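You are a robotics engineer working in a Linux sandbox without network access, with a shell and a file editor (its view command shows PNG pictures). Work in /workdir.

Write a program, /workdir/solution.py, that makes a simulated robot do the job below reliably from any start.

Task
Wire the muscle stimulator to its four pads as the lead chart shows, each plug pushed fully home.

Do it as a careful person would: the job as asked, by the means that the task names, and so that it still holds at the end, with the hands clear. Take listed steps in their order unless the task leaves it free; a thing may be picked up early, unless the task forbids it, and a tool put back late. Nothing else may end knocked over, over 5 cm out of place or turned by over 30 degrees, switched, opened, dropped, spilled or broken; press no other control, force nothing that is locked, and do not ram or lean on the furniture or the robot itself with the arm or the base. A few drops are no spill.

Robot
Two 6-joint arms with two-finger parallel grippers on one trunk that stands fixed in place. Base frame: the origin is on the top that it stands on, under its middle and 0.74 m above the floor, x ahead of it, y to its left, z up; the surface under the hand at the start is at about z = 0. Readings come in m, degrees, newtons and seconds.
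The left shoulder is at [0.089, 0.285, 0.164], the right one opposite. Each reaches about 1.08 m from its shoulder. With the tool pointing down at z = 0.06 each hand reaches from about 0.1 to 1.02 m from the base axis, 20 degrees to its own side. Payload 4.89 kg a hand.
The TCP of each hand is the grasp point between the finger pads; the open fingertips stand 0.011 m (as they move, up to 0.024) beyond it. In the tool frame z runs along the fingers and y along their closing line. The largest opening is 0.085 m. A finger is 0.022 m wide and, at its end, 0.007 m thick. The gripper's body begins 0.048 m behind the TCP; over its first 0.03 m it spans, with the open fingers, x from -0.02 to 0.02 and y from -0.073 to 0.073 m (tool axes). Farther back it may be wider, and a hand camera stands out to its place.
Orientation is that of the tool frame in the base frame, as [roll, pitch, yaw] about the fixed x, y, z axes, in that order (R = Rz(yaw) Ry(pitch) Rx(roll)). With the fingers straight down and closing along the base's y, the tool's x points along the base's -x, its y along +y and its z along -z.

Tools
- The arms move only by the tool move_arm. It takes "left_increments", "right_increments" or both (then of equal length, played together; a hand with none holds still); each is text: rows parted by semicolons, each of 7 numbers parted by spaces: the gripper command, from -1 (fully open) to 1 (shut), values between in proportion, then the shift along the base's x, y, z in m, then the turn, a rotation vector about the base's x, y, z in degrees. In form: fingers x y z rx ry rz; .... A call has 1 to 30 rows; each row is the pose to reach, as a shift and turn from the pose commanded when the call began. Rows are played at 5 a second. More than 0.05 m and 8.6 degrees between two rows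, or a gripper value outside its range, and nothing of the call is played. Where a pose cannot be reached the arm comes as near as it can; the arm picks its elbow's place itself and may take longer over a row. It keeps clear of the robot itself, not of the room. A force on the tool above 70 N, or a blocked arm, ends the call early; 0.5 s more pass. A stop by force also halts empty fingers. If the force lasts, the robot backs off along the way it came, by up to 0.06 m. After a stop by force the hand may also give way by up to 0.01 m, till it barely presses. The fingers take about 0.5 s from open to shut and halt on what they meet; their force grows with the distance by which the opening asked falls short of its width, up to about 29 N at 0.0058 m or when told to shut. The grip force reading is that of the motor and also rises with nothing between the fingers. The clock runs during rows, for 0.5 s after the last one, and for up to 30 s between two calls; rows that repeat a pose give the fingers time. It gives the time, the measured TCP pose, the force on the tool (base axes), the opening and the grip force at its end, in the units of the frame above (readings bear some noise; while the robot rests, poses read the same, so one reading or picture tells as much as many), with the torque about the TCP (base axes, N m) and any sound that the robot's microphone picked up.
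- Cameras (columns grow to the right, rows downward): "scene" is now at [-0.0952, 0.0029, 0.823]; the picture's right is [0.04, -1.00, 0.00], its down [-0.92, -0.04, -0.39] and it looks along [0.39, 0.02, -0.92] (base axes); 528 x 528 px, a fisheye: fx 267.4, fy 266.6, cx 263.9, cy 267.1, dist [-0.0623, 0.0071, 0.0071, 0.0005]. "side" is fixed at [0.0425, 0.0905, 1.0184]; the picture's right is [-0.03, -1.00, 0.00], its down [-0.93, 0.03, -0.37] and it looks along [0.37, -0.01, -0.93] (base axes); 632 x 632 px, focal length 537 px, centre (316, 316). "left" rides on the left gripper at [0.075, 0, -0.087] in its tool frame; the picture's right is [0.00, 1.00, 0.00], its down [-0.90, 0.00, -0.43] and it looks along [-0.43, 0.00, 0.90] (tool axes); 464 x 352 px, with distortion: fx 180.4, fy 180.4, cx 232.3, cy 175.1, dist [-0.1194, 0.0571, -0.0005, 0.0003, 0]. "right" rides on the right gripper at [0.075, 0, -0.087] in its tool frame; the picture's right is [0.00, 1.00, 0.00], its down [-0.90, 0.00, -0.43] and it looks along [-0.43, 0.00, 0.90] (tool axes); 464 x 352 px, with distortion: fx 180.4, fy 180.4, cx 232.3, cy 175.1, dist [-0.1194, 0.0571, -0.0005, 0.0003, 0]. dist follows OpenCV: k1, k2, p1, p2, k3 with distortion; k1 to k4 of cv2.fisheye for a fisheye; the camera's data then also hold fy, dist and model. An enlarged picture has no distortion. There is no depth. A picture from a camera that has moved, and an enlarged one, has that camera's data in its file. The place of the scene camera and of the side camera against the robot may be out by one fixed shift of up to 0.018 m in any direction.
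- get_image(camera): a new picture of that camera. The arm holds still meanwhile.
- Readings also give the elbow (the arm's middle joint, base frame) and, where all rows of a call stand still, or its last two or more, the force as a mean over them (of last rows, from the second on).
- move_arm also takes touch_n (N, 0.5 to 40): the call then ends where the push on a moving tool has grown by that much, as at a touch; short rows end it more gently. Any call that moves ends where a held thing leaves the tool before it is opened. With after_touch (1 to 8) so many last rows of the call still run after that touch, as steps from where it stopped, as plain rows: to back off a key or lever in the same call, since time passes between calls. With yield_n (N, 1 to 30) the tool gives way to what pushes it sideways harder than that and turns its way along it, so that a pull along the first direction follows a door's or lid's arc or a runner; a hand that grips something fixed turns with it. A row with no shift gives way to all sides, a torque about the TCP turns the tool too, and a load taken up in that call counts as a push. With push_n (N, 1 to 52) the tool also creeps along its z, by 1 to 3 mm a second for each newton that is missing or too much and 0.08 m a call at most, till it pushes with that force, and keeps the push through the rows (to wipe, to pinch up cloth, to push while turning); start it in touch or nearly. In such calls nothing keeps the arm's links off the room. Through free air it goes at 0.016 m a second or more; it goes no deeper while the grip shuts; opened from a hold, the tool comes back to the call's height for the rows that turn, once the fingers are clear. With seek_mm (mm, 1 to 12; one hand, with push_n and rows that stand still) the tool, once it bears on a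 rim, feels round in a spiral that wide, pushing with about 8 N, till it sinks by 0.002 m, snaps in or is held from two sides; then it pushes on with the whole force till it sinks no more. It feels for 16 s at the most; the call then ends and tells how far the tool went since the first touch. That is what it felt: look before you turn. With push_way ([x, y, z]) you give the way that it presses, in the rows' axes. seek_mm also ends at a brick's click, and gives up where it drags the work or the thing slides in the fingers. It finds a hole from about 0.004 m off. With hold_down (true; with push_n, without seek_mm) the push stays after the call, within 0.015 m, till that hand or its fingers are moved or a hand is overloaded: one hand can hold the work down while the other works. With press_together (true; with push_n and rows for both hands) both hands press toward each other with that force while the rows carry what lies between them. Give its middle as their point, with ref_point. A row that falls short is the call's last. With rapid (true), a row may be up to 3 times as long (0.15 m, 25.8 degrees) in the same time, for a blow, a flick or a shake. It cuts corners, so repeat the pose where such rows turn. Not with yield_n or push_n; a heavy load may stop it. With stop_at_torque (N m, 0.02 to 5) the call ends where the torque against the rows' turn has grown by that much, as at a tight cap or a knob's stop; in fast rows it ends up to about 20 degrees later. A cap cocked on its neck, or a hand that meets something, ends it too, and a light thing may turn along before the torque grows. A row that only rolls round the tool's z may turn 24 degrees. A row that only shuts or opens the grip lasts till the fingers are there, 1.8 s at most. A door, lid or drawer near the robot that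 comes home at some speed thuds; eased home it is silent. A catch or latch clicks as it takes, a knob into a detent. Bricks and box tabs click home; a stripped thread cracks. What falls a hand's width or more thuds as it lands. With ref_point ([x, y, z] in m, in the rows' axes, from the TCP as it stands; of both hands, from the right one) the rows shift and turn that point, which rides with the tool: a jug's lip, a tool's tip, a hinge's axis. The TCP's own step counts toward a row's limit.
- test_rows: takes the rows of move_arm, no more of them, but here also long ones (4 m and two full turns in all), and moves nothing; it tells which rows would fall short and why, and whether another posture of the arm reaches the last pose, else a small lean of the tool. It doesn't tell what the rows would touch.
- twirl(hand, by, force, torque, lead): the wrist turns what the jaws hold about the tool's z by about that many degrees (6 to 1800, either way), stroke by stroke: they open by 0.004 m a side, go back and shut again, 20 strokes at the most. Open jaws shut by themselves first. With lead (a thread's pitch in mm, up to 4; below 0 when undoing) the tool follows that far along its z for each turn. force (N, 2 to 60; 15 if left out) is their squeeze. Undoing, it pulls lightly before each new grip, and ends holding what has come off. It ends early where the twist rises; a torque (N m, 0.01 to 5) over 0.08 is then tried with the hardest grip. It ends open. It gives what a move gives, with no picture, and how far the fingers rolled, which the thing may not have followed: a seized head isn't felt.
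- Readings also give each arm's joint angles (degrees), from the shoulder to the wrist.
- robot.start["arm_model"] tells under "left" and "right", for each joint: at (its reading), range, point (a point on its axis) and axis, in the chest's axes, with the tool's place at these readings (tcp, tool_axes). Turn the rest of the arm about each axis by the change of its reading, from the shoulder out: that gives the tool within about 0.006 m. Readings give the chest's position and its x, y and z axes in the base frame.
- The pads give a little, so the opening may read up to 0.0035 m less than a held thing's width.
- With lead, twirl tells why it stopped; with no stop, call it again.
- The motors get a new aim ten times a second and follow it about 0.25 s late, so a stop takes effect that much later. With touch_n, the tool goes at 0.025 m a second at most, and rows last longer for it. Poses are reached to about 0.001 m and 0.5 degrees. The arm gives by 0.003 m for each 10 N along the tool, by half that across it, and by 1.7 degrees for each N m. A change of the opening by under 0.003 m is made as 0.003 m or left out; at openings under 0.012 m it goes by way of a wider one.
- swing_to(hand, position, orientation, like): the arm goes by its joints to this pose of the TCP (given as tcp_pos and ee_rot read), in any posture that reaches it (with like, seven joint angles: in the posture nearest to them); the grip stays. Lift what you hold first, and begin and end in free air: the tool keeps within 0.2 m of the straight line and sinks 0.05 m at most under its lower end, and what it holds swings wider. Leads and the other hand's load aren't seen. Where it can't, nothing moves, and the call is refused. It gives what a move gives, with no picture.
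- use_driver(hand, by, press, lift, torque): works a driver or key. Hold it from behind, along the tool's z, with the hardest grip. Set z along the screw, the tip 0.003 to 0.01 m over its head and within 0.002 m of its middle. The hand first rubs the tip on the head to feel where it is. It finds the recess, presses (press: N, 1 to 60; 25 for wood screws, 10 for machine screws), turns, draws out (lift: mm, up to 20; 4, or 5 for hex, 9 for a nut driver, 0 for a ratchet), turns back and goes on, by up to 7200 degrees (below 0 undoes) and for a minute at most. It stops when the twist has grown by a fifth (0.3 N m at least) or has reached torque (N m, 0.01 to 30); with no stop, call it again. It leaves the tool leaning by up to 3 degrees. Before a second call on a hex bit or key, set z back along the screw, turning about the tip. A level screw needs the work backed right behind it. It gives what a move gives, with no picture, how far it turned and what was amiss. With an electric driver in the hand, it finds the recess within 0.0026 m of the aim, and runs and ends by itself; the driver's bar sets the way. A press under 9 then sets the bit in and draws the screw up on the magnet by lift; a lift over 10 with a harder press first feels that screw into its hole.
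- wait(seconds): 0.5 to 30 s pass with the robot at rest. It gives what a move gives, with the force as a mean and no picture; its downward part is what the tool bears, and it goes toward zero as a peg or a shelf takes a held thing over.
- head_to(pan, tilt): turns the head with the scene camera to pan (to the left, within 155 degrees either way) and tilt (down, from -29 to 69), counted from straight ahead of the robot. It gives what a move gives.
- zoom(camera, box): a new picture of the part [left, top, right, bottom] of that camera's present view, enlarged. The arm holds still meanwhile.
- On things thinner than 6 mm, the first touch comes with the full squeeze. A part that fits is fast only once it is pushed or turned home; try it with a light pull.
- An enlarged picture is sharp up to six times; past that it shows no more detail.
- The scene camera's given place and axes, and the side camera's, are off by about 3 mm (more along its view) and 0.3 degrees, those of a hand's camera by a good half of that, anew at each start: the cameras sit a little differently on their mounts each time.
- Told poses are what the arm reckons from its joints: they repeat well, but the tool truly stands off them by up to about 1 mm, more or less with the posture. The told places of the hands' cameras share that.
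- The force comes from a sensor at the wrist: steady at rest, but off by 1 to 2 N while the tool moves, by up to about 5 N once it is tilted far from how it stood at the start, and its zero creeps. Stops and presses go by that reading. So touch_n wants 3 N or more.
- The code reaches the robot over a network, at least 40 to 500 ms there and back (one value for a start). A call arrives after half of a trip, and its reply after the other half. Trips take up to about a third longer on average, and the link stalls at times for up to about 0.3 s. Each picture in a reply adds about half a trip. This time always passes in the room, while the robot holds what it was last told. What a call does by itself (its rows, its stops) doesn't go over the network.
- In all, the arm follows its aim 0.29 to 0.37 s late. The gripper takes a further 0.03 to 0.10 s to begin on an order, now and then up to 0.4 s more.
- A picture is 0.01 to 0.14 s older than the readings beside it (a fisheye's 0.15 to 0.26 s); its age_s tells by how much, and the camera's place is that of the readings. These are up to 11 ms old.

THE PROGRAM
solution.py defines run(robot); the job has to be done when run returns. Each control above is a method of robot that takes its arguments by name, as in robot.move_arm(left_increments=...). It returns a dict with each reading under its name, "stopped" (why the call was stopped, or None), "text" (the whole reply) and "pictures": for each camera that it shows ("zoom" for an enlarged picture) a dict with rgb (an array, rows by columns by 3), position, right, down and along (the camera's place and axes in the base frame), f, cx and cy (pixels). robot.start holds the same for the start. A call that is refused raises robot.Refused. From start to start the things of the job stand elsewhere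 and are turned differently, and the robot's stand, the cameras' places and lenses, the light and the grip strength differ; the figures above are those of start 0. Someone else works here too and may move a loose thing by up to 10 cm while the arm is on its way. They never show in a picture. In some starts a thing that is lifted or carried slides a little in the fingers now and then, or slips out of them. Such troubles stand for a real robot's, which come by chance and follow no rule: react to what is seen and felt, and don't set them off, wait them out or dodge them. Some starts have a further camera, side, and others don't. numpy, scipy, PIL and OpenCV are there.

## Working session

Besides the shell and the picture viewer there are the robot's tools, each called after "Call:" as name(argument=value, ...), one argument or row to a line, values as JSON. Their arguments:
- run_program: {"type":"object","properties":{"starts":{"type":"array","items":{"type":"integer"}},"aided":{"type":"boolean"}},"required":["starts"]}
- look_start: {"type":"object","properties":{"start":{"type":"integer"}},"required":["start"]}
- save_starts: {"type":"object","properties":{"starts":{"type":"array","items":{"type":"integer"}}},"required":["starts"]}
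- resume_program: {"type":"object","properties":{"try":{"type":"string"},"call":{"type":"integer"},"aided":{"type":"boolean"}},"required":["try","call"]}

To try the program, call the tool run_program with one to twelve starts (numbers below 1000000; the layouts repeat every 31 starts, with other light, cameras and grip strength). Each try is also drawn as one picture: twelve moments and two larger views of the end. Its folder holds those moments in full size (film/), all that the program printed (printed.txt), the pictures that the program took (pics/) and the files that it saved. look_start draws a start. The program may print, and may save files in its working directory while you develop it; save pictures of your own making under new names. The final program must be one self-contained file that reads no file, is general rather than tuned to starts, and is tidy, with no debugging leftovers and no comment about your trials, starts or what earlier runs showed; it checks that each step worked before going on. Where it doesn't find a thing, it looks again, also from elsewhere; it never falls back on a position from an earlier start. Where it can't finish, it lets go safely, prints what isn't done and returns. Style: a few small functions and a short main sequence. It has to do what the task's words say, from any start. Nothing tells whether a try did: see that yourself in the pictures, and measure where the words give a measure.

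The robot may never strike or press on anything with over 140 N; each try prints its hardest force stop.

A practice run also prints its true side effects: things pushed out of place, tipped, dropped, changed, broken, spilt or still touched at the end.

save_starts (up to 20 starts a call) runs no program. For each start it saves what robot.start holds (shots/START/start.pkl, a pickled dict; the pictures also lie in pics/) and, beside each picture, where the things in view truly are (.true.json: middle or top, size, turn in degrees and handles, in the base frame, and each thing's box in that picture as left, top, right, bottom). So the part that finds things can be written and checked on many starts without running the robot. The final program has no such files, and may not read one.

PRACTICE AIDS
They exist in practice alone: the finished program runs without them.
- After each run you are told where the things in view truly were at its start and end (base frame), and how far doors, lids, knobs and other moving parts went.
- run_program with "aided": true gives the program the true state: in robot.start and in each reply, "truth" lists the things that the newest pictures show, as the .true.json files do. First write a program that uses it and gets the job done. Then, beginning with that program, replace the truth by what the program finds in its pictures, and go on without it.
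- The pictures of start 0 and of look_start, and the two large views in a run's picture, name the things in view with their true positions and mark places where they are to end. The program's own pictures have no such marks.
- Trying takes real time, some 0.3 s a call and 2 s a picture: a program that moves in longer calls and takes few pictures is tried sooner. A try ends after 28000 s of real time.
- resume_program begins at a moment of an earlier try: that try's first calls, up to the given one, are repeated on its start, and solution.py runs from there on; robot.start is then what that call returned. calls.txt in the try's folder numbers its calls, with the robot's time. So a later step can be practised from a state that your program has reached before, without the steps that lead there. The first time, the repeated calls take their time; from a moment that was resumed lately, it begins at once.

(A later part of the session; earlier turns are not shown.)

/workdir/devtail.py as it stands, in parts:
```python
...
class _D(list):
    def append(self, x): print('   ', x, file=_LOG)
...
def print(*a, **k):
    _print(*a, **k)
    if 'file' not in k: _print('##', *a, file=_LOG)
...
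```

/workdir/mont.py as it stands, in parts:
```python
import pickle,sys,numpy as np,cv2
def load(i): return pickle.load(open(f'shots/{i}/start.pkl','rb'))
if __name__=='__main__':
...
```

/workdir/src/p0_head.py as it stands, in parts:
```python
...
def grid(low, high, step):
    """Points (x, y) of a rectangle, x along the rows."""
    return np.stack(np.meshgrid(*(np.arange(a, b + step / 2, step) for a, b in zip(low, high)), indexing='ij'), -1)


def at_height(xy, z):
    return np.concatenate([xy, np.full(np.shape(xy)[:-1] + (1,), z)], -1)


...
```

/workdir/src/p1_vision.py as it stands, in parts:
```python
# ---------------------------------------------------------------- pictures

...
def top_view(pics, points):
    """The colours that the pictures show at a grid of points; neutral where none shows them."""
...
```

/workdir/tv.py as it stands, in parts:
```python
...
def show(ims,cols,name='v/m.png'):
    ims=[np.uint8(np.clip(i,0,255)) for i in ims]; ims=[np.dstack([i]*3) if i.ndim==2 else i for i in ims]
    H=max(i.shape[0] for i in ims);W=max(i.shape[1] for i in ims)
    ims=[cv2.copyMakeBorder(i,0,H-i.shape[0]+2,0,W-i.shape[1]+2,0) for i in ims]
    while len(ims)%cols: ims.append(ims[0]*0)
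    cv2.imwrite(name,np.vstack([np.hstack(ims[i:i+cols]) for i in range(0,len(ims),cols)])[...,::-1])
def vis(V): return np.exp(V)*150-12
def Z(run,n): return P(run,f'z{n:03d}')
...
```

View /workdir/v/m.png

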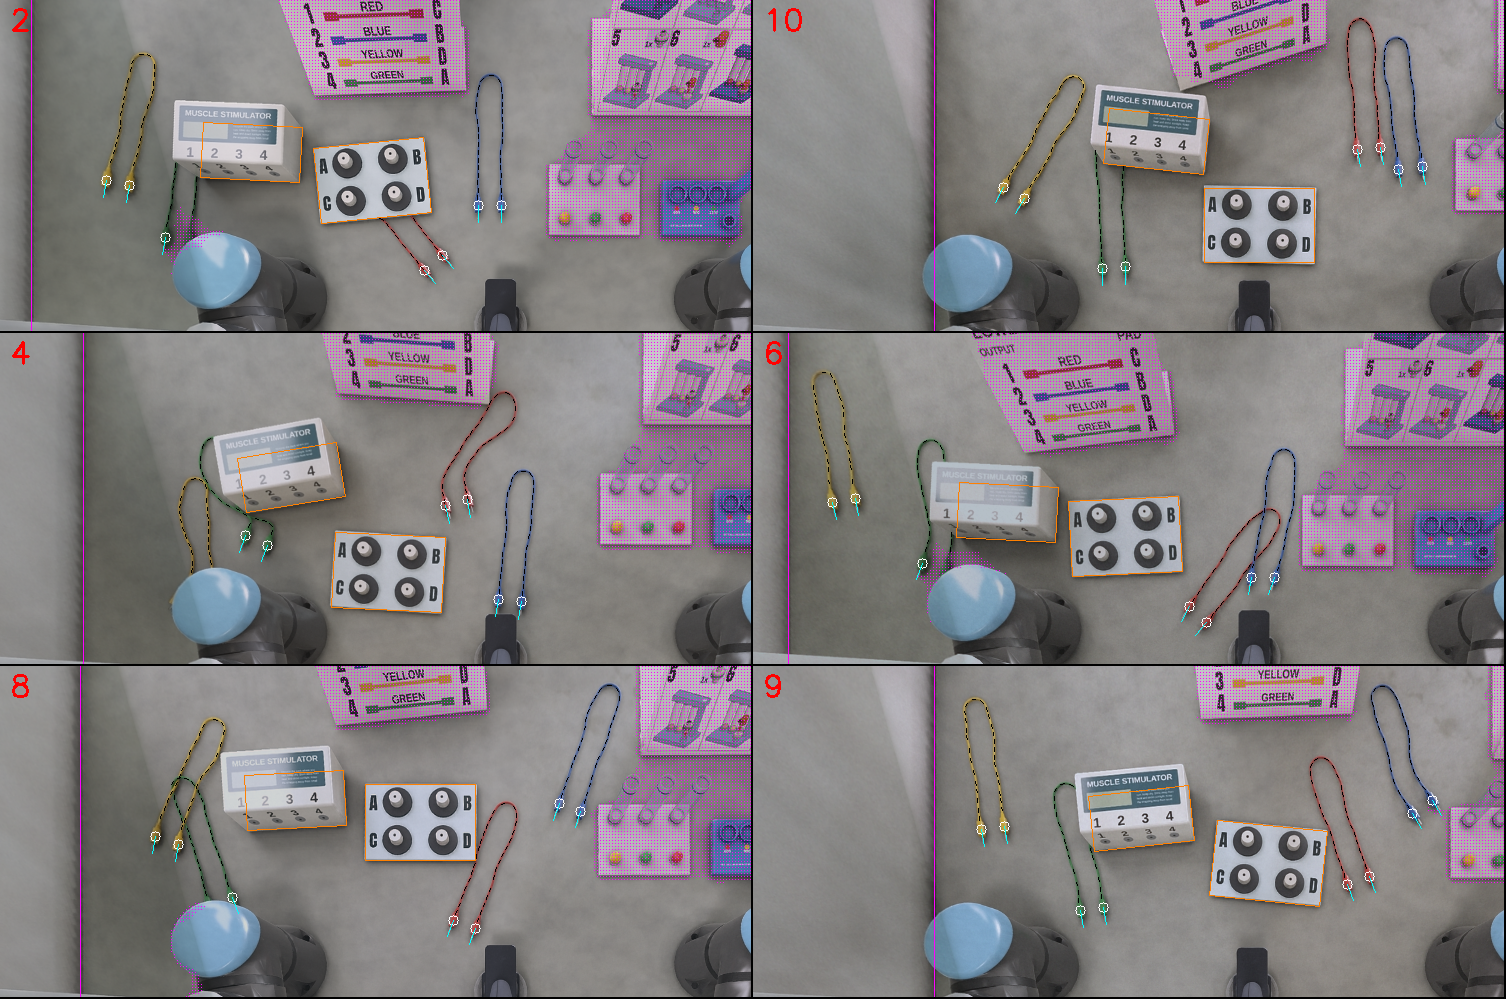

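```bash
cd /workdir && python - <<'E'
import json,glob
for i in range(21):
    T={}
    for f in glob.glob(f'shots/{i}/pics/*.true.json')+glob.glob(f'shots/{i}/*.true.json'):
        d=json.load(open(f)); d=d if isinstance(d,list) else d.get('things',d)
        for t in d: T[t['name']]=t
    print(i,[(n,{k:v for k,v in t.items() if k in('centre','tilt','foot_top_z','top')}) for n,t in T.items() if n in('muscle stimulator','pad board')], sorted(T) if i==0 else '')
E
cat runs/021_start11/printed.txt | head -40; sed -n 1,80p runs/021_start11/log.txt | cut -c1-230
```

```text
0 [('muscle stimulator', {'centre': [0.37, 0.195, 0.037], 'tilt': 0, 'foot_top_z': [0.0, 0.074]})] ['blue lead', 'blue plug', 'green lead', 'green plug', 'lead chart', 'leaflet', 'muscle stimulator', 'red lead', 'red plug', 'yellow lead', 'yellow plug']
1 [('pad board', {'centre': [0.329, 0.163, 0.014], 'tilt': 0, 'foot_top_z': [0.0, 0.028]}), ('muscle stimulator', {'centre': [0.368, 0.42, 0.037], 'tilt': 0, 'foot_top_z': [0.0, 0.074]})] 
2 [('muscle stimulator', {'centre': [0.346, 0.495, 0.038], 'tilt': 0, 'foot_top_z': [0.0, 0.075]})] 
3 [('muscle stimulator', {'centre': [0.382, 0.198, 0.037], 'tilt': 0, 'foot_top_z': [0.0, 0.074]})] 
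4 [('pad board', {'centre': [0.179, 0.223, 0.014], 'tilt': 0, 'foot_top_z': [0.0, 0.028]}), ('muscle stimulator', {'centre': [0.366, 0.416, 0.037], 'tilt': 0, 'foot_top_z': [0.0, 0.074]})] 
5 [('pad board', {'centre': [0.236, 0.157, 0.014], 'tilt': 0, 'foot_top_z': [0.0, 0.028]})] 
6 [('pad board', {'centre': [0.243, 0.255, 0.014], 'tilt': 0, 'foot_top_z': [0.0, 0.028]})] 
7 [('pad board', {'centre': [0.229, 0.149, 0.014], 'tilt': 0, 'foot_top_z': [0.0, 0.028]})] 
8 [('pad board', {'centre': [0.34, 0.156, 0.015], 'tilt': 0, 'foot_top_z': [0.0, 0.029]})] 
9 [('pad board', {'centre': [0.265, -0.033, 0.014], 'tilt': 0, 'foot_top_z': [0.0, 0.028]}), ('muscle stimulator', {'centre': [0.353, 0.219, 0.037], 'tilt': 0, 'foot_top_z': [0.0, 0.074]})] 
10 [('muscle stimulator', {'centre': [0.371, 0.191, 0.038], 'tilt': 0, 'foot_top_z': [0.0, 0.076]}), ('pad board', {'centre': [0.207, -0.01, 0.014], 'tilt': 0, 'foot_top_z': [0.0, 0.028]})] 
11 [('muscle stimulator', {'centre': [0.336, 0.394, 0.038], 'tilt': 1, 'foot_top_z': [0.0, 0.077]}), ('pad board', {'centre': [0.261, 0.154, 0.014], 'tilt': 0, 'foot_top_z': [0.0, 0.028]})] 
12 [('pad board', {'centre': [0.322, 0.209, 0.014], 'tilt': 0, 'foot_top_z': [0.0, 0.028]})] 
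13 [('muscle stimulator', {'centre': [0.361, 0.46, 0.037], 'tilt': 0, 'foot_top_z': [0.0, 0.074]}), ('pad board', {'centre': [0.285, 0.228, 0.014], 'tilt': 0, 'foot_top_z': [0.0, 0.028]})] 
14 [('pad board', {'centre': [0.272, 0.195, 0.014], 'tilt': 0, 'foot_top_z': [0.0, 0.028]}), ('muscle stimulator', {'centre': [0.332, 0.441, 0.038], 'tilt': 0, 'foot_top_z': [0.001, 0.076]})] 
15 [('muscle stimulator', {'centre': [0.362, 0.405, 0.037], 'tilt': 0, 'foot_top_z': [0.0, 0.074]}), ('pad board', {'centre': [0.299, 0.154, 0.014], 'tilt': 0, 'foot_top_z': [0.0, 0.028]})] 
16 [('muscle stimulator', {'centre': [0.328, 0.389, 0.037], 'tilt': 0, 'foot_top_z': [0.0, 0.074]})] 
17 [('pad board', {'centre': [0.295, 0.204, 0.015], 'tilt': 0, 'foot_top_z': [0.0, 0.03]})] 
18 [] 
19 [('pad board', {'centre': [0.23, 0.103, 0.014], 'tilt': 0, 'foot_top_z': [0.0, 0.028]}), ('muscle stimulator', {'centre': [0.306, 0.354, 0.037], 'tilt': 0, 'foot_top_z': [0.0, 0.074]})] 
20 [('pad board', {'centre': [0.253, 0.209, 0.014], 'tilt': 0, 'foot_top_z': [0.0, 0.028]})] 
green lead: the left arm did not get there: stopped in row 3 (left hand): the held thing left the tool; the commanded pose is now the measured one
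the pad board or the stimulator is not in view
the pad board or the stimulator is not in view
the pad board or the stimulator is not in view
the pad board or the stimulator is not in view
the pad board or the stimulator is not in view
the pad board or the stimulator is not in view
Not done: [('red', ['pad', 'output']), ('blue', ['pad', 'output']), ('yellow', ['pad', 'output']), ('green', ['pad', 'output'])]
1 t4 clear_the_view<run<run r [ 0.1406 -0.2059  0.6717] [-180, 0, -146] F [0.9, 0.3, 0.1] w 0.0259 0.0 
2 t6 clear_the_view<run<run l [0.284  0.4688 0.672 ] [-180, 0, -132] F [0.1, 1.0, -0.2] w 0.0262 0.0 
3 t8 clear_the_view<run<run r [-0.0393 -0.2135  0.672 ] [180, 0, -100] F [0.6, -0.1, 0.1] w 0.0259 0.0 
4 t13 clear_the_view<run<run l [-0.0397  0.2138  0.6717] [180, 0, 100] F [0.9, 0.0, 0.4] w 0.0262 0.0 
7 z001 look<look_over<look_at_chart scene real 25
8 z002 look<look_at_chart<read_wiring scene real 26
9 z003 look<look_over<read_wiring scene real 28
10 z004 look<look_over<read_wiring scene real 29
    ('pad', np.float32(0.8))
    ('output', np.float32(0.61))
11 z005 look<read_wiring<run scene real 32
    [[0.81 0.68 0.62 0.68]
 [0.67 0.89 0.73 0.87]
 [0.68 0.79 0.82 0.8 ]
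 [0.68 0.88 0.74 0.93]]
    [[0.67 0.82 0.83 0.84]
 [0.65 0.86 0.74 0.89]
 [0.67 0.88 0.75 0.94]
 [0.81 0.72 0.64 0.71]]
12 z006 look<look_over<survey scene real 33
13 z007 look<look_over<survey scene real 34
14 z008 look<look_over<survey scene real 36
    ('pad', np.float32(0.8))
    ('output', np.float32(0.61))
    ('pinch', 'left', array([ 0.4515,  0.403 ,  0.    , 60.    ]), -20, 0.25)
    ('landing', (array([  0.12,   0.22,   0.  , -90.  ]), 90))
    ('work', 'green', 'pad', 'move_lead', array([ 0.4515,  0.403 ,  0.    , 60.    ]), '')
15 t25 travel<move_lead<take_step l [0.4607 0.3365 0.2396] [-178, 14, 65] F [-0.3, -0.1, 0.4] w 0.0164 0.0 
16 t26 travel<move_lead<take_step l [0.4658 0.4275 0.1103] [-180, 20, 60] F [-0.4, 0.4, 0.8] w 0.0164 0.1 
17 z009 look<sight<move_lead left real 54
18 t28 come_down<move_lead<take_step l [0.446  0.4033 0.0466] [180, 20, 66] F [0.5, 0.0, 1.1] w 0.0164 0.0 
19 t30 come_down<move_lead<take_step l [0.4447 0.4    0.0268] [180, 20, 66] F [0.2, 0.3, 1.5] w 0.0164 0.1 stopped in row 6 (left hand): the force on the tool changed by as much as was asked; the commanded pose now lies on the row
20 t31 grip<take<move_lead l [0.4448 0.4    0.027 ] [180, 20, 66] F [-0.1, -0.3, 1.6] w 0.0024 24.5 
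21 t34 move_lead<take_step<run l [0.4415 0.3993 0.0735] [-180, 20, 66] F [-5.3, -0.6, -7.4] w 0.0018 24.8 
22 t35 move_lead<take_step<run l [0.4446 0.4004 0.1258] [180, 20, 65] F [0.2, -0.3, 0.1] w 0.0 18.6 stopped in row 3 (left hand): the held thing left the tool; the commanded pose is now the measured one
## green lead: the left arm did not get there: stopped in row 3 (left hand): the held thing left the tool; the commanded pose is now the measured one
23 t36 withdraw<take_step<run l [0.4445 0.4001 0.1554] [180, 20, 65] F [0.5, -0.1, -0.4] w 0.0 18.4 
24 t37 travel<withdraw<take_step l [0.444  0.4004 0.067 ] [180, 20, 66] F [0.8, 0.4, 0.7] w 0.0 18.7 
25 t40 withdraw<take_step<run l [0.4451 0.4001 0.0296] [180, 20, 66] F [0.5, -0.2, 0.8] w 0.0 19.0 
26 t41 grip<let_go<withdraw l [0.4452 0.4    0.0297] [180, 20, 66] F [0.5, 0.6, 0.5] w 0.0259 0.0 
27 t42 let_go<withdraw<take_step l [0.4503 0.4126 0.1282] [180, 20, 66] F [0.6, 0.4, -0.3] w 0.0259 0.1 
28 t47 travel<park<withdraw l [0.0633 0.1228 0.6077] [-177, -1, 93] F [0.5, 0.1, 0.1] w 0.0259 0.0 
29 t48 travel<park<withdraw l [-0.0391  0.2139  0.6718] [180, 0, 100] F [0.9, 0.1, -0.7] w 0.0259 0.0 
30 z010 look<look_over<survey scene real 112
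31 z011 look<look_over<survey scene real 113
32 z012 look<look_over<survey scene real 115
    ('pad', np.float32(0.8))
    ('output', np.float32(0.58))
    ('pinch', 'left', array([  0.4605,   0.4345,   0.    , 150.    ]), 0, 0.24976238708020074)
    ('landing', (array([  0.12,   0.22,   0.  , -90.  ]), 90))
    ('work', 'green', 'pad', 'move_lead', array([  0.4605,   0.4345,   0.    , 150.    ]), '')
33 t57 travel<move_lead<take_step l [0.4585 0.3126 0.2631] [177, 3, 142] F [0.4, 0.5, 0.1] w 0.0161 0.0 
34 t59 travel<move_lead<take_step l [0.4605 0.4345 0.1129] [-180, 0, 150] F [0.5, 0.3, 0.3] w 0.0161 0.1 
35 z013 look<sight<move_lead left real 135
36 t60 come_down<move_lead<take_step l [0.4503 0.4262 0.045 ] [-180, 0, 147] F [0.2, -0.2, 0.6] w 0.0161 0.1 
37 t63 come_down<move_lead<take_step l [0.4507 0.4262 0.0243] [-180, 0, 147] F [-0.1, 0.0, 1.6] w 0.0161 0.1 stopped in row 6 (left hand): the force on the tool changed by as much as was asked; the commanded pose now lies on the r
38 t64 grip<take<move_lead l [0.4507 0.4262 0.0243] [-180, 0, 147] F [0.0, 0.2, 0.7] w 0.0021 24.6 
39 t66 move_lead<take_step<run l [0.4483 0.4259 0.0711] [-180, 0, 147] F [-5.9, -1.3, -7.7] w 0.0024 24.7 
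40 t71 move_lead<take_step<run l [0.4599 0.4343 0.4636] [180, 0, 150] F [0.1, 0.7, -0.9] w 0.0021 25.3 
41 t76 move_lead<take_step<run l [0.1511 0.2398 0.4635] [180, 0, 14] F [0.3, 0.4, -0.1] w 0.0021 25.1 
42 t80 move_lead<take_step<run l [0.1197 0.0219 0.1002] [-180, 0, 0] F [-0.4, 0.5, 0.2] w 0.0021 25.0 
43 t82 move_lead<take_step<run l [ 0.1198 -0.0498  0.0314] [-180, 0, 0] F [-0.2, 0.2, 1.1] w 0.0021 24.8 
44 t83 grip<let_go<move_lead l [ 0.1198 -0.0498  0.0324] [-180, 0, 0] F [-0.1, 0.8, 0.8] w 0.0161 0.2 
45 t84 let_go<move_lead<take_step l [ 0.1198 -0.0499  0.1326] [180, 0, 0] F [0.3, 0.3, 0.0] w 0.0161 0.1 
46 t89 travel<park<withdraw l [-0.0502  0.2829  0.6761] [179, 5, 95] F [0.5, 0.0, 0.7] w 0.0161 0.0 
47 t91 travel<park<withdraw l [-0.0391  0.2125  0.6717] [-180, 0, 100] F [0.2, 0.7, 0.2] w 0.0161 0.0 
48 z014 look<look_over<survey scene real 243
49 z015 look<look_over<survey scene real 244
50 z016 look<look_over<survey scene real 245
    ('pad', np.float32(0.8))
    ('output', np.float32(0.26))
## the pad board or the stimulator is not in view
53 z017 look<look_over<survey scene real 251
54 z018 look<look_over<survey scene real 252
55 z019 look<look_over<survey scene real 254
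    ('pad', np.float32(0.8))
    ('output', np.float32(0.25))
## the pad board or the stimulator is not in view
58 z020 look<look_over<survey scene real 260
59 z021 look<look_over<survey scene real 261
```

```bash
cd /workdir && ls shots/11 shots/11/pics; python - <<'E'
import cv2,numpy as np,pickle
from tv import *
ims=[]
for i in (11,14,17,13,15,16,19,20,12,18):
    s=pickle.load(open(f'shots/{i}/start.pkl','rb')); pics=s['pictures']
    pic=pics.get('side') or pics['scene']
    step=0.002; xy=grid((0,-0.35),(0.62,0.9),step)
    im=np.ascontiguousarray(np.uint8(np.clip(vis(top_view([pic],at_height(xy,0.004)))*1.1,0,255))[::-1,::-1])
    cv2.putText(im,str(i),(10,30),0,1,(255,0,0),2); ims.append(im)
show(ims,3)
E
```

```text
shots/11:
pics
start.pkl

shots/11/pics:
000_left.json
000_left.png
000_left.true.json
000_right.json
000_right.png
000_right.true.json
000_scene.json
000_scene.png
000_scene.true.json
000_side.json
000_side.png
000_side.true.json
```

View /workdir/v/m.png

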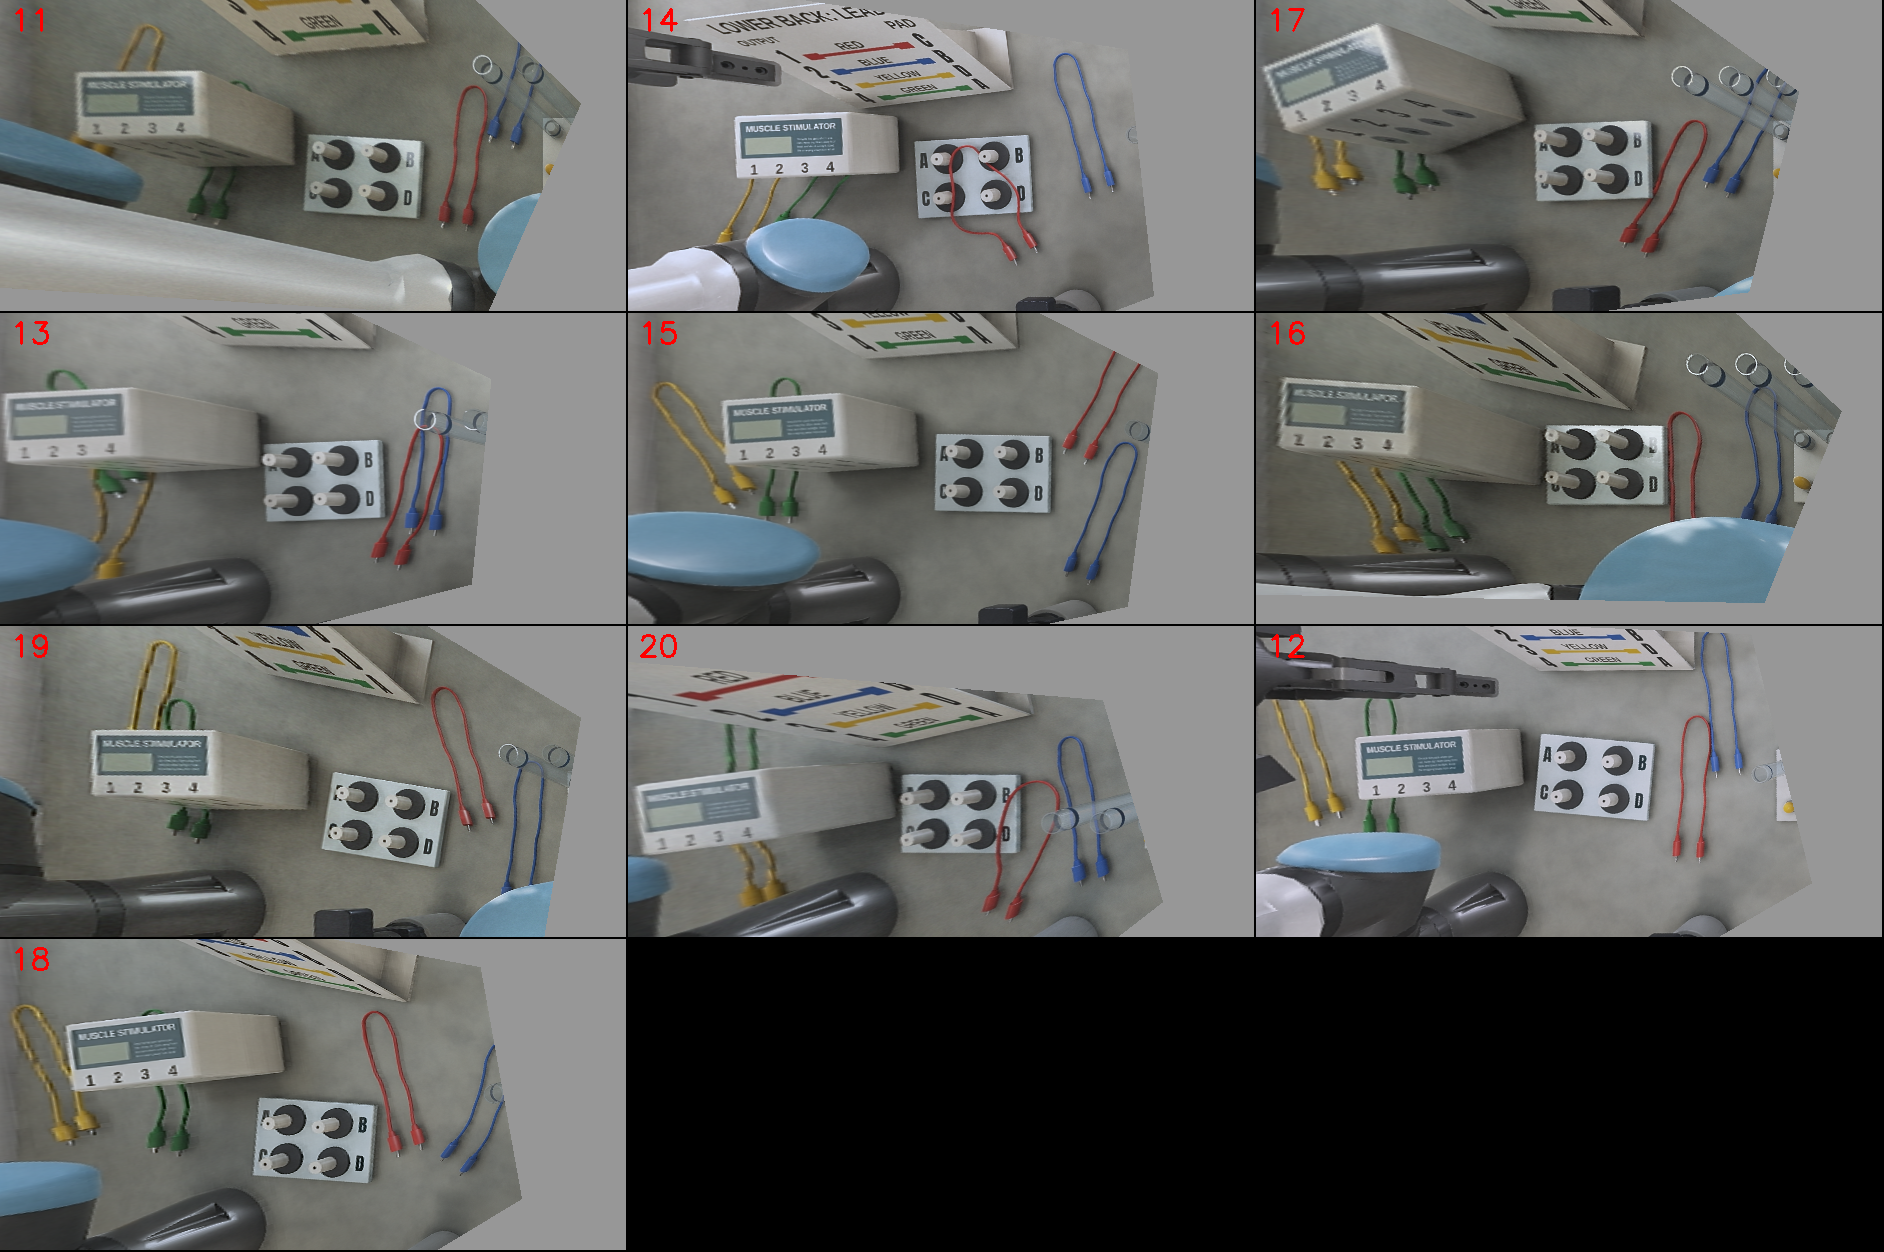

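```bash
cd /workdir && grep -n -A22 "'work', 'green'" runs/018_start11/log.txt | cut -c1-200 | head -70; cat runs/018_start11/printed.txt | head -20; for r in 019 020; do echo $r; grep -n -A16 "'work', 'green'" runs/${r}_start11/log.txt | cut -c1-200 | head -30; done
```

```text
345:    ('work', 'green', 'pad', None)
346-    ('pinch', 'left', array([  0.2355,   0.4795,   0.    , 170.    ]), 20, 0.03059411708155671)
347-    ('landing', (array([ 0.22, -0.04,  0.  ,  0.  ]), 90))
348-228 t341 travel<move_lead<work l [0.3029 0.4459 0.1639] [179, -18, 164] F [-0.8, -0.4, 1.1] w 0.0157 0.0 
349-229 t342 travel<move_lead<work l [0.2635 0.4743 0.1104] [-180, -20, 170] F [-1.0, -1.1, 0.5] w 0.0157 0.2 
350-230 z096 look<sight<move_lead left real 832
351-231 t344 come_down<move_lead<work l [0.2368 0.4713 0.0458] [180, -20, 167] F [-1.0, -0.1, 1.3] w 0.0157 0.1 
352-232 t346 come_down<move_lead<work l [0.2335 0.4716 0.0266] [180, -20, 167] F [-1.3, 0.3, 1.5] w 0.0157 0.0 stopped in row 6 (left hand): the force on the tool changed by as much as was asked; the 
353-233 t347 grip<take<move_lead l [0.2335 0.4716 0.0273] [180, -20, 167] F [-1.8, -1.4, 2.8] w 0.0035 21.2 
354-234 t350 move_lead<work<run l [0.2339 0.4717 0.0761] [180, -20, 167] F [-0.4, -0.1, -1.2] w 0.0032 20.9 
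355-235 z097 look<move_lead<work left real 878
356-    519.3
357-236 t354 move_lead<work<run l [0.2335 0.4791 0.4673] [-180, -20, 170] F [-1.3, 0.1, -0.6] w 0.0032 21.0 
358-237 t356 move_lead<work<run l [0.2334 0.4801 0.5459] [180, -20, 170] F [-1.1, -0.3, -0.3] w 0.0032 21.0 
359-238 z098 look<move_lead<work left real 925
360-    170.3
361-239 t361 move_lead<work<run l [ 0.2199 -0.0154  0.5454] [-179, -1, 94] F [-0.1, 0.6, 0.3] w 0.0032 20.2 
362-240 t365 move_lead<work<run l [ 0.22   -0.0398  0.081 ] [-180, 0, 90] F [-0.3, 0.0, 0.2] w 0.0032 20.8 
363-241 t367 move_lead<work<run l [ 0.2911 -0.0404  0.0333] [-180, 0, 90] F [-3.5, 0.0, 11.1] w 0.0028 24.6 
364-242 t369 grip<let_go<move_lead l [ 0.2919 -0.0402  0.0331] [-179, -1, 90] F [-0.6, 0.2, 0.7] w 0.0157 0.1 
365-243 t370 let_go<move_lead<work l [ 0.2911 -0.0407  0.1295] [-180, 0, 90] F [0.2, 0.4, 0.3] w 0.0157 0.1 
366-244 t375 travel<park<withdraw l [-0.0268  0.1765  0.6575] [180, 0, 99] F [0.0, 0.0, 0.2] w 0.0157 0.0 
367-245 t376 travel<park<withdraw l [-0.0395  0.2135  0.6722] [180, 0, 100] F [0.0, 0.2, 0.1] w 0.0157 0.1 
--
376:    ('work', 'green', 'pad', None)
377-    ('pinch', 'right', array([ 0.3915, -0.1925,  0.    , 60.    ]), -20, 0.20606855655339573)
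378-    ('landing', (array([ 0.22, -0.04,  0.  ,  0.  ]), 90))
379-251 t385 travel<move_lead<work r [ 0.3104 -0.0339  0.3306] [-170, 8, 131] F [0.5, 0.9, -0.1] w 0.0157 0.3 
380-252 t388 travel<move_lead<work r [ 0.4057 -0.168   0.1097] [-180, 20, 60] F [1.0, 1.6, 0.3] w 0.0157 0.0 
381-253 z104 look<sight<move_lead right real 990
382-254 t390 come_down<move_lead<work r [ 0.3865 -0.1852  0.0462] [-180, 20, 60] F [1.2, 1.4, 0.0] w 0.0157 0.0 
383-255 t392 come_down<move_lead<work r [ 0.3848 -0.188   0.0283] [180, 20, 60] F [0.8, 2.0, 2.0] w 0.0157 0.2 stopped in row 6 (right hand): the force on the tool changed by as much as was asked; the
384-## green lead: something lies in the way of the fingers
385-256 t393 grip<let_go<withdraw r [ 0.3846 -0.1879  0.0271] [180, 20, 60] F [0.6, 1.9, 0.2] w 0.0255 0.0 
386-257 t394 let_go<withdraw<run r [ 0.3913 -0.1762  0.1253] [180, 20, 60] F [0.6, 1.4, 0.3] w 0.0255 0.1 
387-258 t399 travel<park<withdraw r [ 0.1395 -0.0447  0.5157] [-173, 0, -171] F [1.3, 1.1, -0.6] w 0.0255 0.0 
388-259 t402 travel<park<withdraw r [-0.0395 -0.2136  0.6718] [180, 0, -100] F [1.3, 0.2, 0.0] w 0.0255 0.1 
389-260 z105 look<look_over<survey scene real 1004
390-261 z106 look<look_over<survey scene real 1005
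391-262 z107 look<look_over<survey scene real 1006
392-    ('pad', np.float32(0.67))
393-    ('output', np.float32(0.62))
394-263 z108 look<run<run scene real 1009
395-264 z109 look<run<run scene real 1010
396-    [1890.5, 1830.2]
397:    ('work', 'green', 'pad', None)
398-    ('pinch', 'right', array([ 0.39 , -0.191,  0.   , 60.   ]), -20, 0.20194368026754403)
399-    ('landing', (array([ 0.22, -0.04,  0.  ,  0.  ]), 90))
400-265 t410 travel<move_lead<work r [ 0.3088 -0.0335  0.331 ] [-170, 8, 131] F [0.9, 1.6, 0.5] w 0.0157 0.2 
401-266 t413 travel<move_lead<work r [ 0.4045 -0.1659  0.1107] [-180, 20, 60] F [0.8, 1.5, -0.1] w 0.0157 0.1 
402-267 z110 look<sight<move_lead right real 1019
403-268 t414 come_down<move_lead<work r [ 0.3847 -0.1855  0.0455] [-180, 20, 60] F [0.5, 1.7, -0.1] w 0.0157 0.1 
404-269 t416 come_down<move_lead<work r [ 0.3831 -0.1888  0.0283] [-180, 20, 60] F [0.8, 1.7, 2.4] w 0.0157 0.2 stopped in row 6 (right hand): the force on the tool changed by as much as was asked; th
405-## green lead: something lies in the way of the fingers
406-270 t418 grip<let_go<withdraw r [ 0.3831 -0.1888  0.0282] [-180, 20, 60] F [0.8, 1.7, 0.4] w 0.0255 0.0 
407-271 t419 let_go<withdraw<run r [ 0.3901 -0.1763  0.1253] [-180, 20, 60] F [1.0, 1.6, -0.2] w 0.0255 0.1 
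408-272 t424 travel<park<withdraw r [ 0.1394 -0.0452  0.5154] [-173, 0, -171] F [0.4, 0.3, -0.5] w 0.0255 0.0 
409-273 t427 travel<park<withdraw r [-0.0397 -0.2139  0.6718] [180, 0, -100] F [1.0, 0.7, -0.5] w 0.0255 0.0 
410-274 z111 look<look_over<survey scene real 1031
411-275 z112 look<look_over<survey scene real 1032
412-276 z113 look<look_over<survey scene real 1033
413-    ('pad', np.float32(0.67))
414-    ('output', np.float32(0.62))
415-277 z114 look<run<run scene real 1036
416-278 z115 look<run<run scene real 1037
417-    [1890.5, 1830.2]
418:    ('work', 'green', 'pad', None)
419-    ('pinch', 'right', array([ 0.3975, -0.1655,  0.    , 80.    ]), 0, 0.18721177847560777)
420-    ('landing', (array([ 0.24, -0.04,  0.  ,  0.  ]), 90))
421-279 t434 travel<move_lead<work r [ 0.3511 -0.0572  0.2666] [-180, 0, 127] F [1.1, 0.7, 0.4] w 0.0157 0.1 
green lead: something lies in the way of the fingers
green lead: something lies in the way of the fingers
[('red', {'output', 'pad'}), ('blue', {'output', 'pad'}), ('yellow', {'output', 'pad'}), ('green', {'output', 'pad'})]
019
020
```

```bash
cd /workdir && sed -n 335,345p runs/018_start11/log.txt | cut -c1-150; sed -n 367,376p runs/018_start11/log.txt | cut -c1-150; python - <<'E'
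from tv import *
ims=[]
for n in (92,93,96,97,98,100,101):
    z=Z('018_start11',n); ims.append(cv2.resize(z['pic']['rgb'],None,fx=0.8,fy=0.8))
    if z['truth']: print(n,[(t['name'],t['centre'],t['yaw'],t['tilt']) for t in z['truth'] if t['name'] in ('muscle stimulator','pad board')])
show(ims,4)
E
```

```text
221 t331 travel<park<withdraw r [ 0.007  -0.0854  0.6574] [-176, 5, -74] F [1.1, -0.1, -0.4] w 0.0255 0.0 
222 t334 travel<park<withdraw r [-0.039  -0.2132  0.6715] [-180, 0, -100] F [1.0, 0.0, -0.4] w 0.0255 0.0 
223 z091 look<look_over<survey scene real 813
224 z092 look<look_over<survey scene real 814
225 z093 look<look_over<survey scene real 816
    ('pad', np.float32(0.73))
    ('output', np.float32(0.63))
226 z094 look<run<run scene real 819
227 z095 look<run<run scene real 821
    [1880.2, 1706.4]
    ('work', 'green', 'pad', None)
245 t376 travel<park<withdraw l [-0.0395  0.2135  0.6722] [180, 0, 100] F [0.0, 0.2, 0.1] w 0.0157 0.1 
246 z099 look<look_over<survey scene real 974
247 z100 look<look_over<survey scene real 975
248 z101 look<look_over<survey scene real 976
    ('pad', np.float32(0.67))
    ('output', np.float32(0.62))
249 z102 look<run<run scene real 980
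250 z103 look<run<run scene real 981
    [1890.5, 1830.2]
    ('work', 'green', 'pad', None)
92 []
93 []
96 [('muscle stimulator', [0.352, 0.392, 0.038], -92.0, 1), ('pad board', [0.261, 0.154, 0.014], -94.0, 0)]
97 [('muscle stimulator', [0.352, 0.392, 0.038], -92.0, 1), ('pad board', [0.261, 0.154, 0.014], -94.0, 0)]
98 []
100 []
101 []
```

View /workdir/v/m.png

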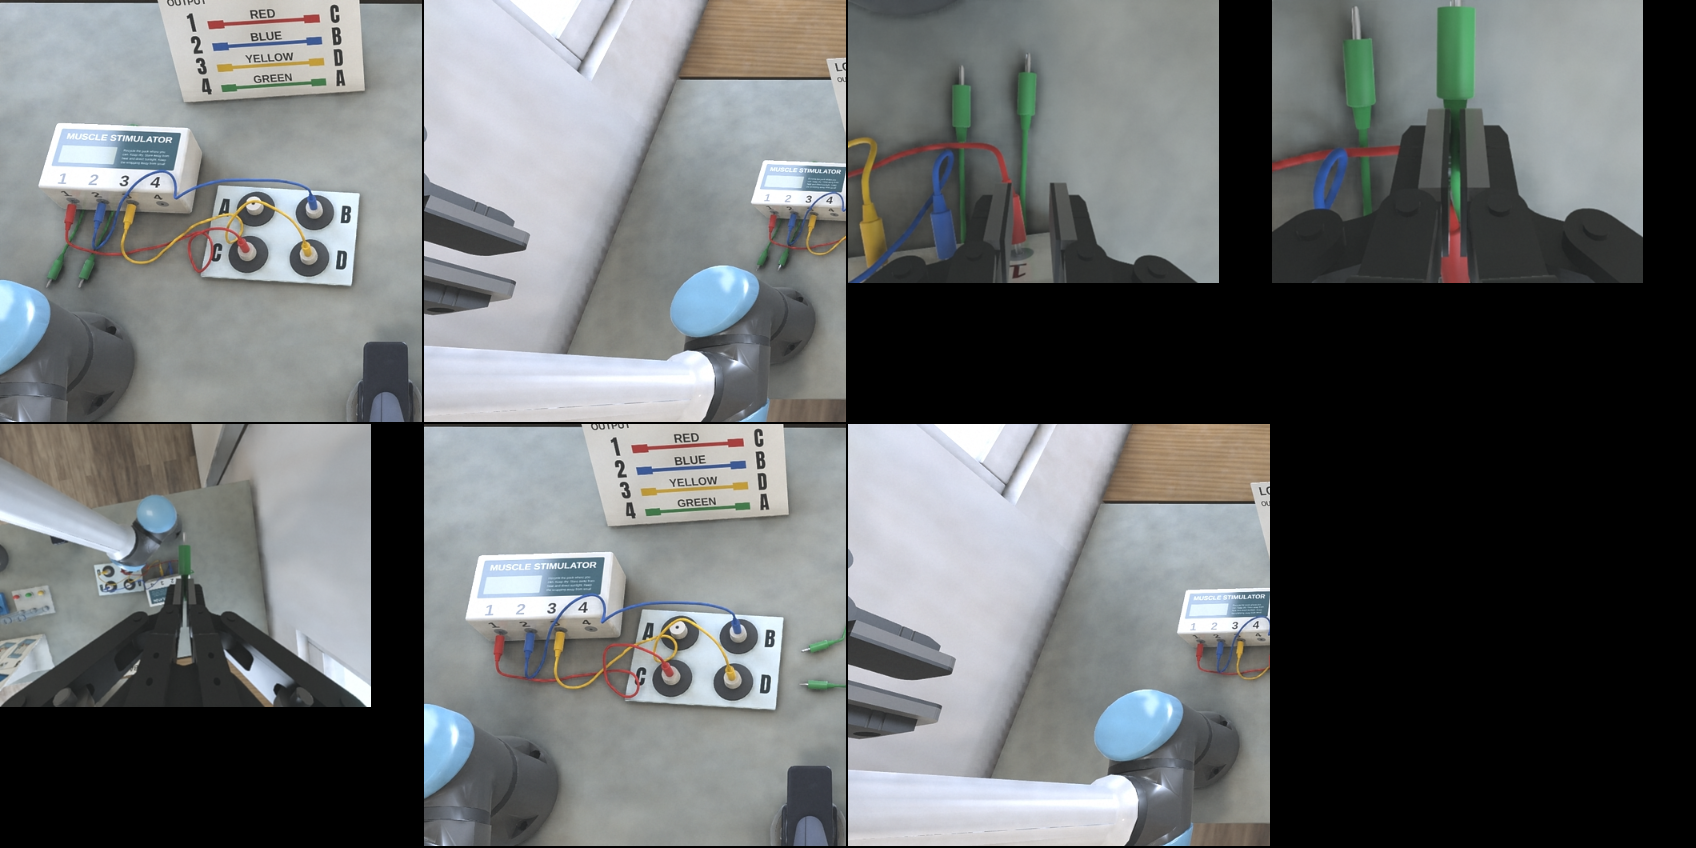

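```bash
cd /workdir && cat sw2.py; nproc; (python sw2.py -12 > v/sw_a.txt & python sw2.py 12 > v/sw_b.txt & python sw2.py 0 > v/sw_c.txt; wait); for f in a c b; do echo $f; cat v/sw_$f.txt; done
```

```text
from sw import *
yaw=float(sys.argv[1])
for y in (0.35,0.4,0.45,0.5,0.55):
  for x in (0.29,0.31,0.33,0.35):
    t0=time.time(); line=f'{x} {y} '
    for k in range(4):
        sc=synth(x,y,yaw); l=sc.leads[k]
        for o in sc.leads:
            if o is not l: o.seated={'pad':0,'output':0}
        l.seated={'pad':0}; sc.map_obstacles()
        try:
            g=sorted(usable_grips(sc,l,'output')); c,hand,lean=g[0]; hold=planned_hold(lean); ac=choose_across(sc,l,'output',hand,hold)[0]; h,w=sc.hole(l,'output')
            o=f"{hand[0]}{lean}/{np.degrees(np.arcsin(ac[1])):.0f} ({sum(a[1]=='right' for a in g)}{sum(a[1]=='left' for a in g)})"
            sc.arms[hand].set(entry_pose(hold,h,w,ac,0.006)); A=brace(sc,hand,w); o+=f' g{(gaps_between(A.balls,sc.arms[hand].balls).min())*1e3:.0f}'
        except Trouble as t: o=str(t)[-18:]
        line+='| '+o.ljust(19)
    print(line,f'{time.time()-t0:.0f}s',flush=True)
2
a
0.29 0.35 | l-12/-49 (02) g59  | l-20/10 (01) g44   | r-12/5 (30) g40    | l7/34 (55) g63      10s
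0.31 0.35 | l-12/-39 (03) g62  | r-5/24 (11) g35    | r-5/20 (31) g52    | l7/34 (55) g63      9s
0.33 0.35 | l-12/0 (03) g44    | r-5/20 (12) g37    | r7/29 (41) g50     | r7/29 (55) g51      12s
0.35 0.35 | l-12/0 (04) g44    | l-5/-5 (23) g68    | r7/20 (52) g44     | r7/15 (55) g47      15s
0.29 0.4 | l-20/0 (03) g36    | ut is out of reach | r-20/10 (10) g40   | l-12/29 (43) g63    16s
0.31 0.4 | l-5/-29 (04) g33   | l-20/0 (01) g57    | r-20/10 (10) g40   | r-5/29 (44) g42     16s
0.33 0.4 | l-12/0 (05) g44    | l-12/0 (02) g58    | r-12/5 (30) g40    | l-12/0 (54) g45     17s
0.35 0.4 | l7/-24 (05) g61    | l-5/-5 (13) g68    | r-5/20 (31) g50    | r7/34 (54) g50      14s
0.29 0.45 | l7/-34 (05) g50    | ut is out of reach | ut is out of reach | ut is out of reach  9s
0.31 0.45 | l7/-24 (05) g47    | l-12/-5 (03) g53   | r-20/10 (10) g31   | r-12/34 (32) g48    17s
0.33 0.45 | l7/-15 (05) g42    | l-5/-10 (03) g56   | r-20/10 (10) g38   | r-5/29 (32) g42     16s
0.35 0.45 | l7/-10 (05) g56    | l7/-24 (04) g55    | l-5/-20 (22) g55   | r-5/34 (43) g39     17s
0.29 0.5 | l-12/0 (02) g43    | ut is out of reach | ut is out of reach | ut is out of reach  8s
0.31 0.5 | old the stimulator | old the stimulator | ut is out of reach | r-20/49 (20) g28    18s
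0.33 0.5 | l7/-5 (05) g60     | l7/-15 (05) g52    | l-5/-15 (02) g51   | r-20/44 (10) g59    16s
0.35 0.5 | l7/0 (05) g59      | l7/-10 (05) g58    | l7/-24 (03) g58    | r-20/20 (21) g49    16s
0.29 0.55 | l-20/10 (01) g42   | l-20/5 (01) g46    | ut is out of reach | ut is out of reach  11s
0.31 0.55 | l7/-34 (04) g32    | l-12/0 (02) g51    | l-12/-5 (01) g31   | ut is out of reach  13s
0.33 0.55 | l7/-24 (05) g45    | l7/-5 (05) g32     | l7/-15 (04) g39    | ut is out of reach  18s
0.35 0.55 | l7/0 (05) g54      | l7/0 (05) g58      | l7/-10 (04) g61    | l7/-29 (12) g51     17s
c
0.29 0.35 | ut is out of reach | ut is out of reach | l-5/20 (11) g65    | l7/20 (55) g60      7s
0.31 0.35 | r7/30 (11) g37     | r16/30 (21) g34    | r7/20 (53) g43     | l7/20 (55) g60      9s
0.33 0.35 | r7/25 (12) g40     | r16/20 (22) g45    | r7/20 (54) g39     | r7/15 (55) g49      15s
0.35 0.35 | r7/20 (22) g42     | r7/25 (52) g43     | r7/20 (54) g60     | r7/10 (55) g53      16s
0.29 0.4 | l-20/-45 (01) g28  | ut is out of reach | ut is out of reach | l7/35 (54) g71      13s
0.31 0.4 | l-20/-35 (02) g44  | l-20/0 (01) g58    | r-5/20 (30) g47    | r7/30 (54) g46      15s
0.33 0.4 | l-12/0 (03) g41    | l-12/0 (12) g61    | r7/30 (42) g35     | l7/30 (54) g63      14s
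0.35 0.4 | r7/25 (14) g37     | r16/30 (32) g38    | r7/20 (52) g28     | r7/20 (54) g58      16s
0.29 0.45 | l-20/0 (03) g37    | ut is out of reach | ut is out of reach | r-5/35 (43) g45     11s
0.31 0.45 | l-5/-25 (04) g27   | l-20/0 (01) g46    | ut is out of reach | r7/50 (52) g37      14s
0.33 0.45 | l-12/0 (05) g41    | l-12/0 (02) g60    | l-20/-10 (11) g33  | r7/35 (53) g49      14s
0.35 0.45 | l-5/0 (05) g48     | l-5/-5 (03) g67    | l-12/-5 (32) g32   | r7/35 (53) g38      14s
0.29 0.5 | l-12/0 (02) g41    | l-20/0 (01) g41    | ut is out of reach | r-20/40 (10) g35    14s
0.31 0.5 | old the stimulator | l-5/-20 (03) g37   | ut is out of reach | r-20/25 (21) g47    17s
0.33 0.5 | l7/-10 (05) g55    | l-5/-5 (03) g59    | l-12/-5 (02) g32   | r-20/30 (31) g54    14s
0.35 0.5 | l7/-10 (05) g55    | l7/-25 (04) g50    | l-5/-5 (03) g39    | r-12/30 (42) g57    17s
0.29 0.55 | l-20/0 (01) g42    | l-20/0 (01) g52    | ut is out of reach | ut is out of reach  13s
0.31 0.55 | l-5/5 (03) g45     | l-5/-5 (03) g45    | l-5/-15 (03) g45   | r-20/50 (10) g33    17s
0.33 0.55 | l7/-5 (05) g31     | l7/-10 (05) g29    | old the stimulator | r-12/50 (20) g40    21s
0.35 0.55 | l7/0 (05) g52      | l7/-5 (05) g53     | l7/-20 (04) g51    | r-20/25 (30) g58    15s
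b
0.29 0.35 | ut is out of reach | r16/24 (11) g45    | l7/20 (33) g64     | l7/15 (54) g63      7s
0.31 0.35 | r7/24 (20) g39     | l7/29 (22) g61     | l7/20 (53) g63     | l7/10 (54) g52      9s
0.33 0.35 | r7/24 (22) g34     | r7/24 (34) g37     | l7/15 (53) g59     | r7/5 (54) g47       12s
0.35 0.35 | r7/15 (23) g39     | r7/20 (44) g46     | r7/10 (53) g49     | r7/0 (54) g45       18s
0.29 0.4 | ut is out of reach | ut is out of reach | ut is out of reach | l7/24 (52) g67      11s
0.31 0.4 | l-20/5 (01) g65    | r16/29 (20) g41    | r7/29 (40) g33     | l7/20 (52) g56      15s
0.33 0.4 | r7/29 (11) g34     | r16/24 (22) g45    | r7/20 (41) g46     | l7/20 (53) g56      14s
0.35 0.4 | r7/29 (12) g34     | r7/24 (42) g42     | r7/20 (52) g60     | r7/10 (53) g51      15s
0.29 0.45 | l-20/-44 (01) g33  | ut is out of reach | ut is out of reach | l7/34 (21) g61      12s
0.31 0.45 | l-20/0 (02) g58    | l-20/0 (01) g54    | r-5/24 (10) g32    | r7/29 (40) g36      15s
0.33 0.45 | l-12/0 (03) g38    | l-12/0 (02) g60    | r-5/20 (20) g34    | r7/24 (51) g50      14s
0.35 0.45 | l-5/-5 (03) g46    | l-12/0 (12) g60    | r7/29 (31) g42     | r7/20 (52) g58      15s
0.29 0.5 | l-20/0 (02) g34    | ut is out of reach | ut is out of reach | r-20/24 (10) g55    12s
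0.31 0.5 | old the stimulator | l-20/0 (01) g45    | ut is out of reach | r-12/24 (30) g56    18s
0.33 0.5 | l-12/0 (05) g38    | l-12/0 (02) g60    | l-12/-10 (01) g36  | r7/34 (41) g45      15s
0.35 0.5 | l-5/0 (05) g43     | l-5/-5 (03) g62    | l-5/-10 (12) g43   | r7/29 (50) g31      16s
0.29 0.55 | l-20/10 (01) g37   | l-20/5 (01) g41    | ut is out of reach | ut is out of reach  13s
0.31 0.55 | l16/-29 (03) g32   | l-12/0 (02) g50    | l-12/-10 (01) g36  | r-20/24 (20) g56    15s
0.33 0.55 | old the stimulator | l7/-29 (04) g34    | l-5/-10 (02) g43   | r-12/24 (30) g49    22s
0.35 0.55 | l7/-5 (05) g47     | l7/-20 (04) g60    | l-5/-10 (02) g43   | r-5/29 (30) g53     15s
```

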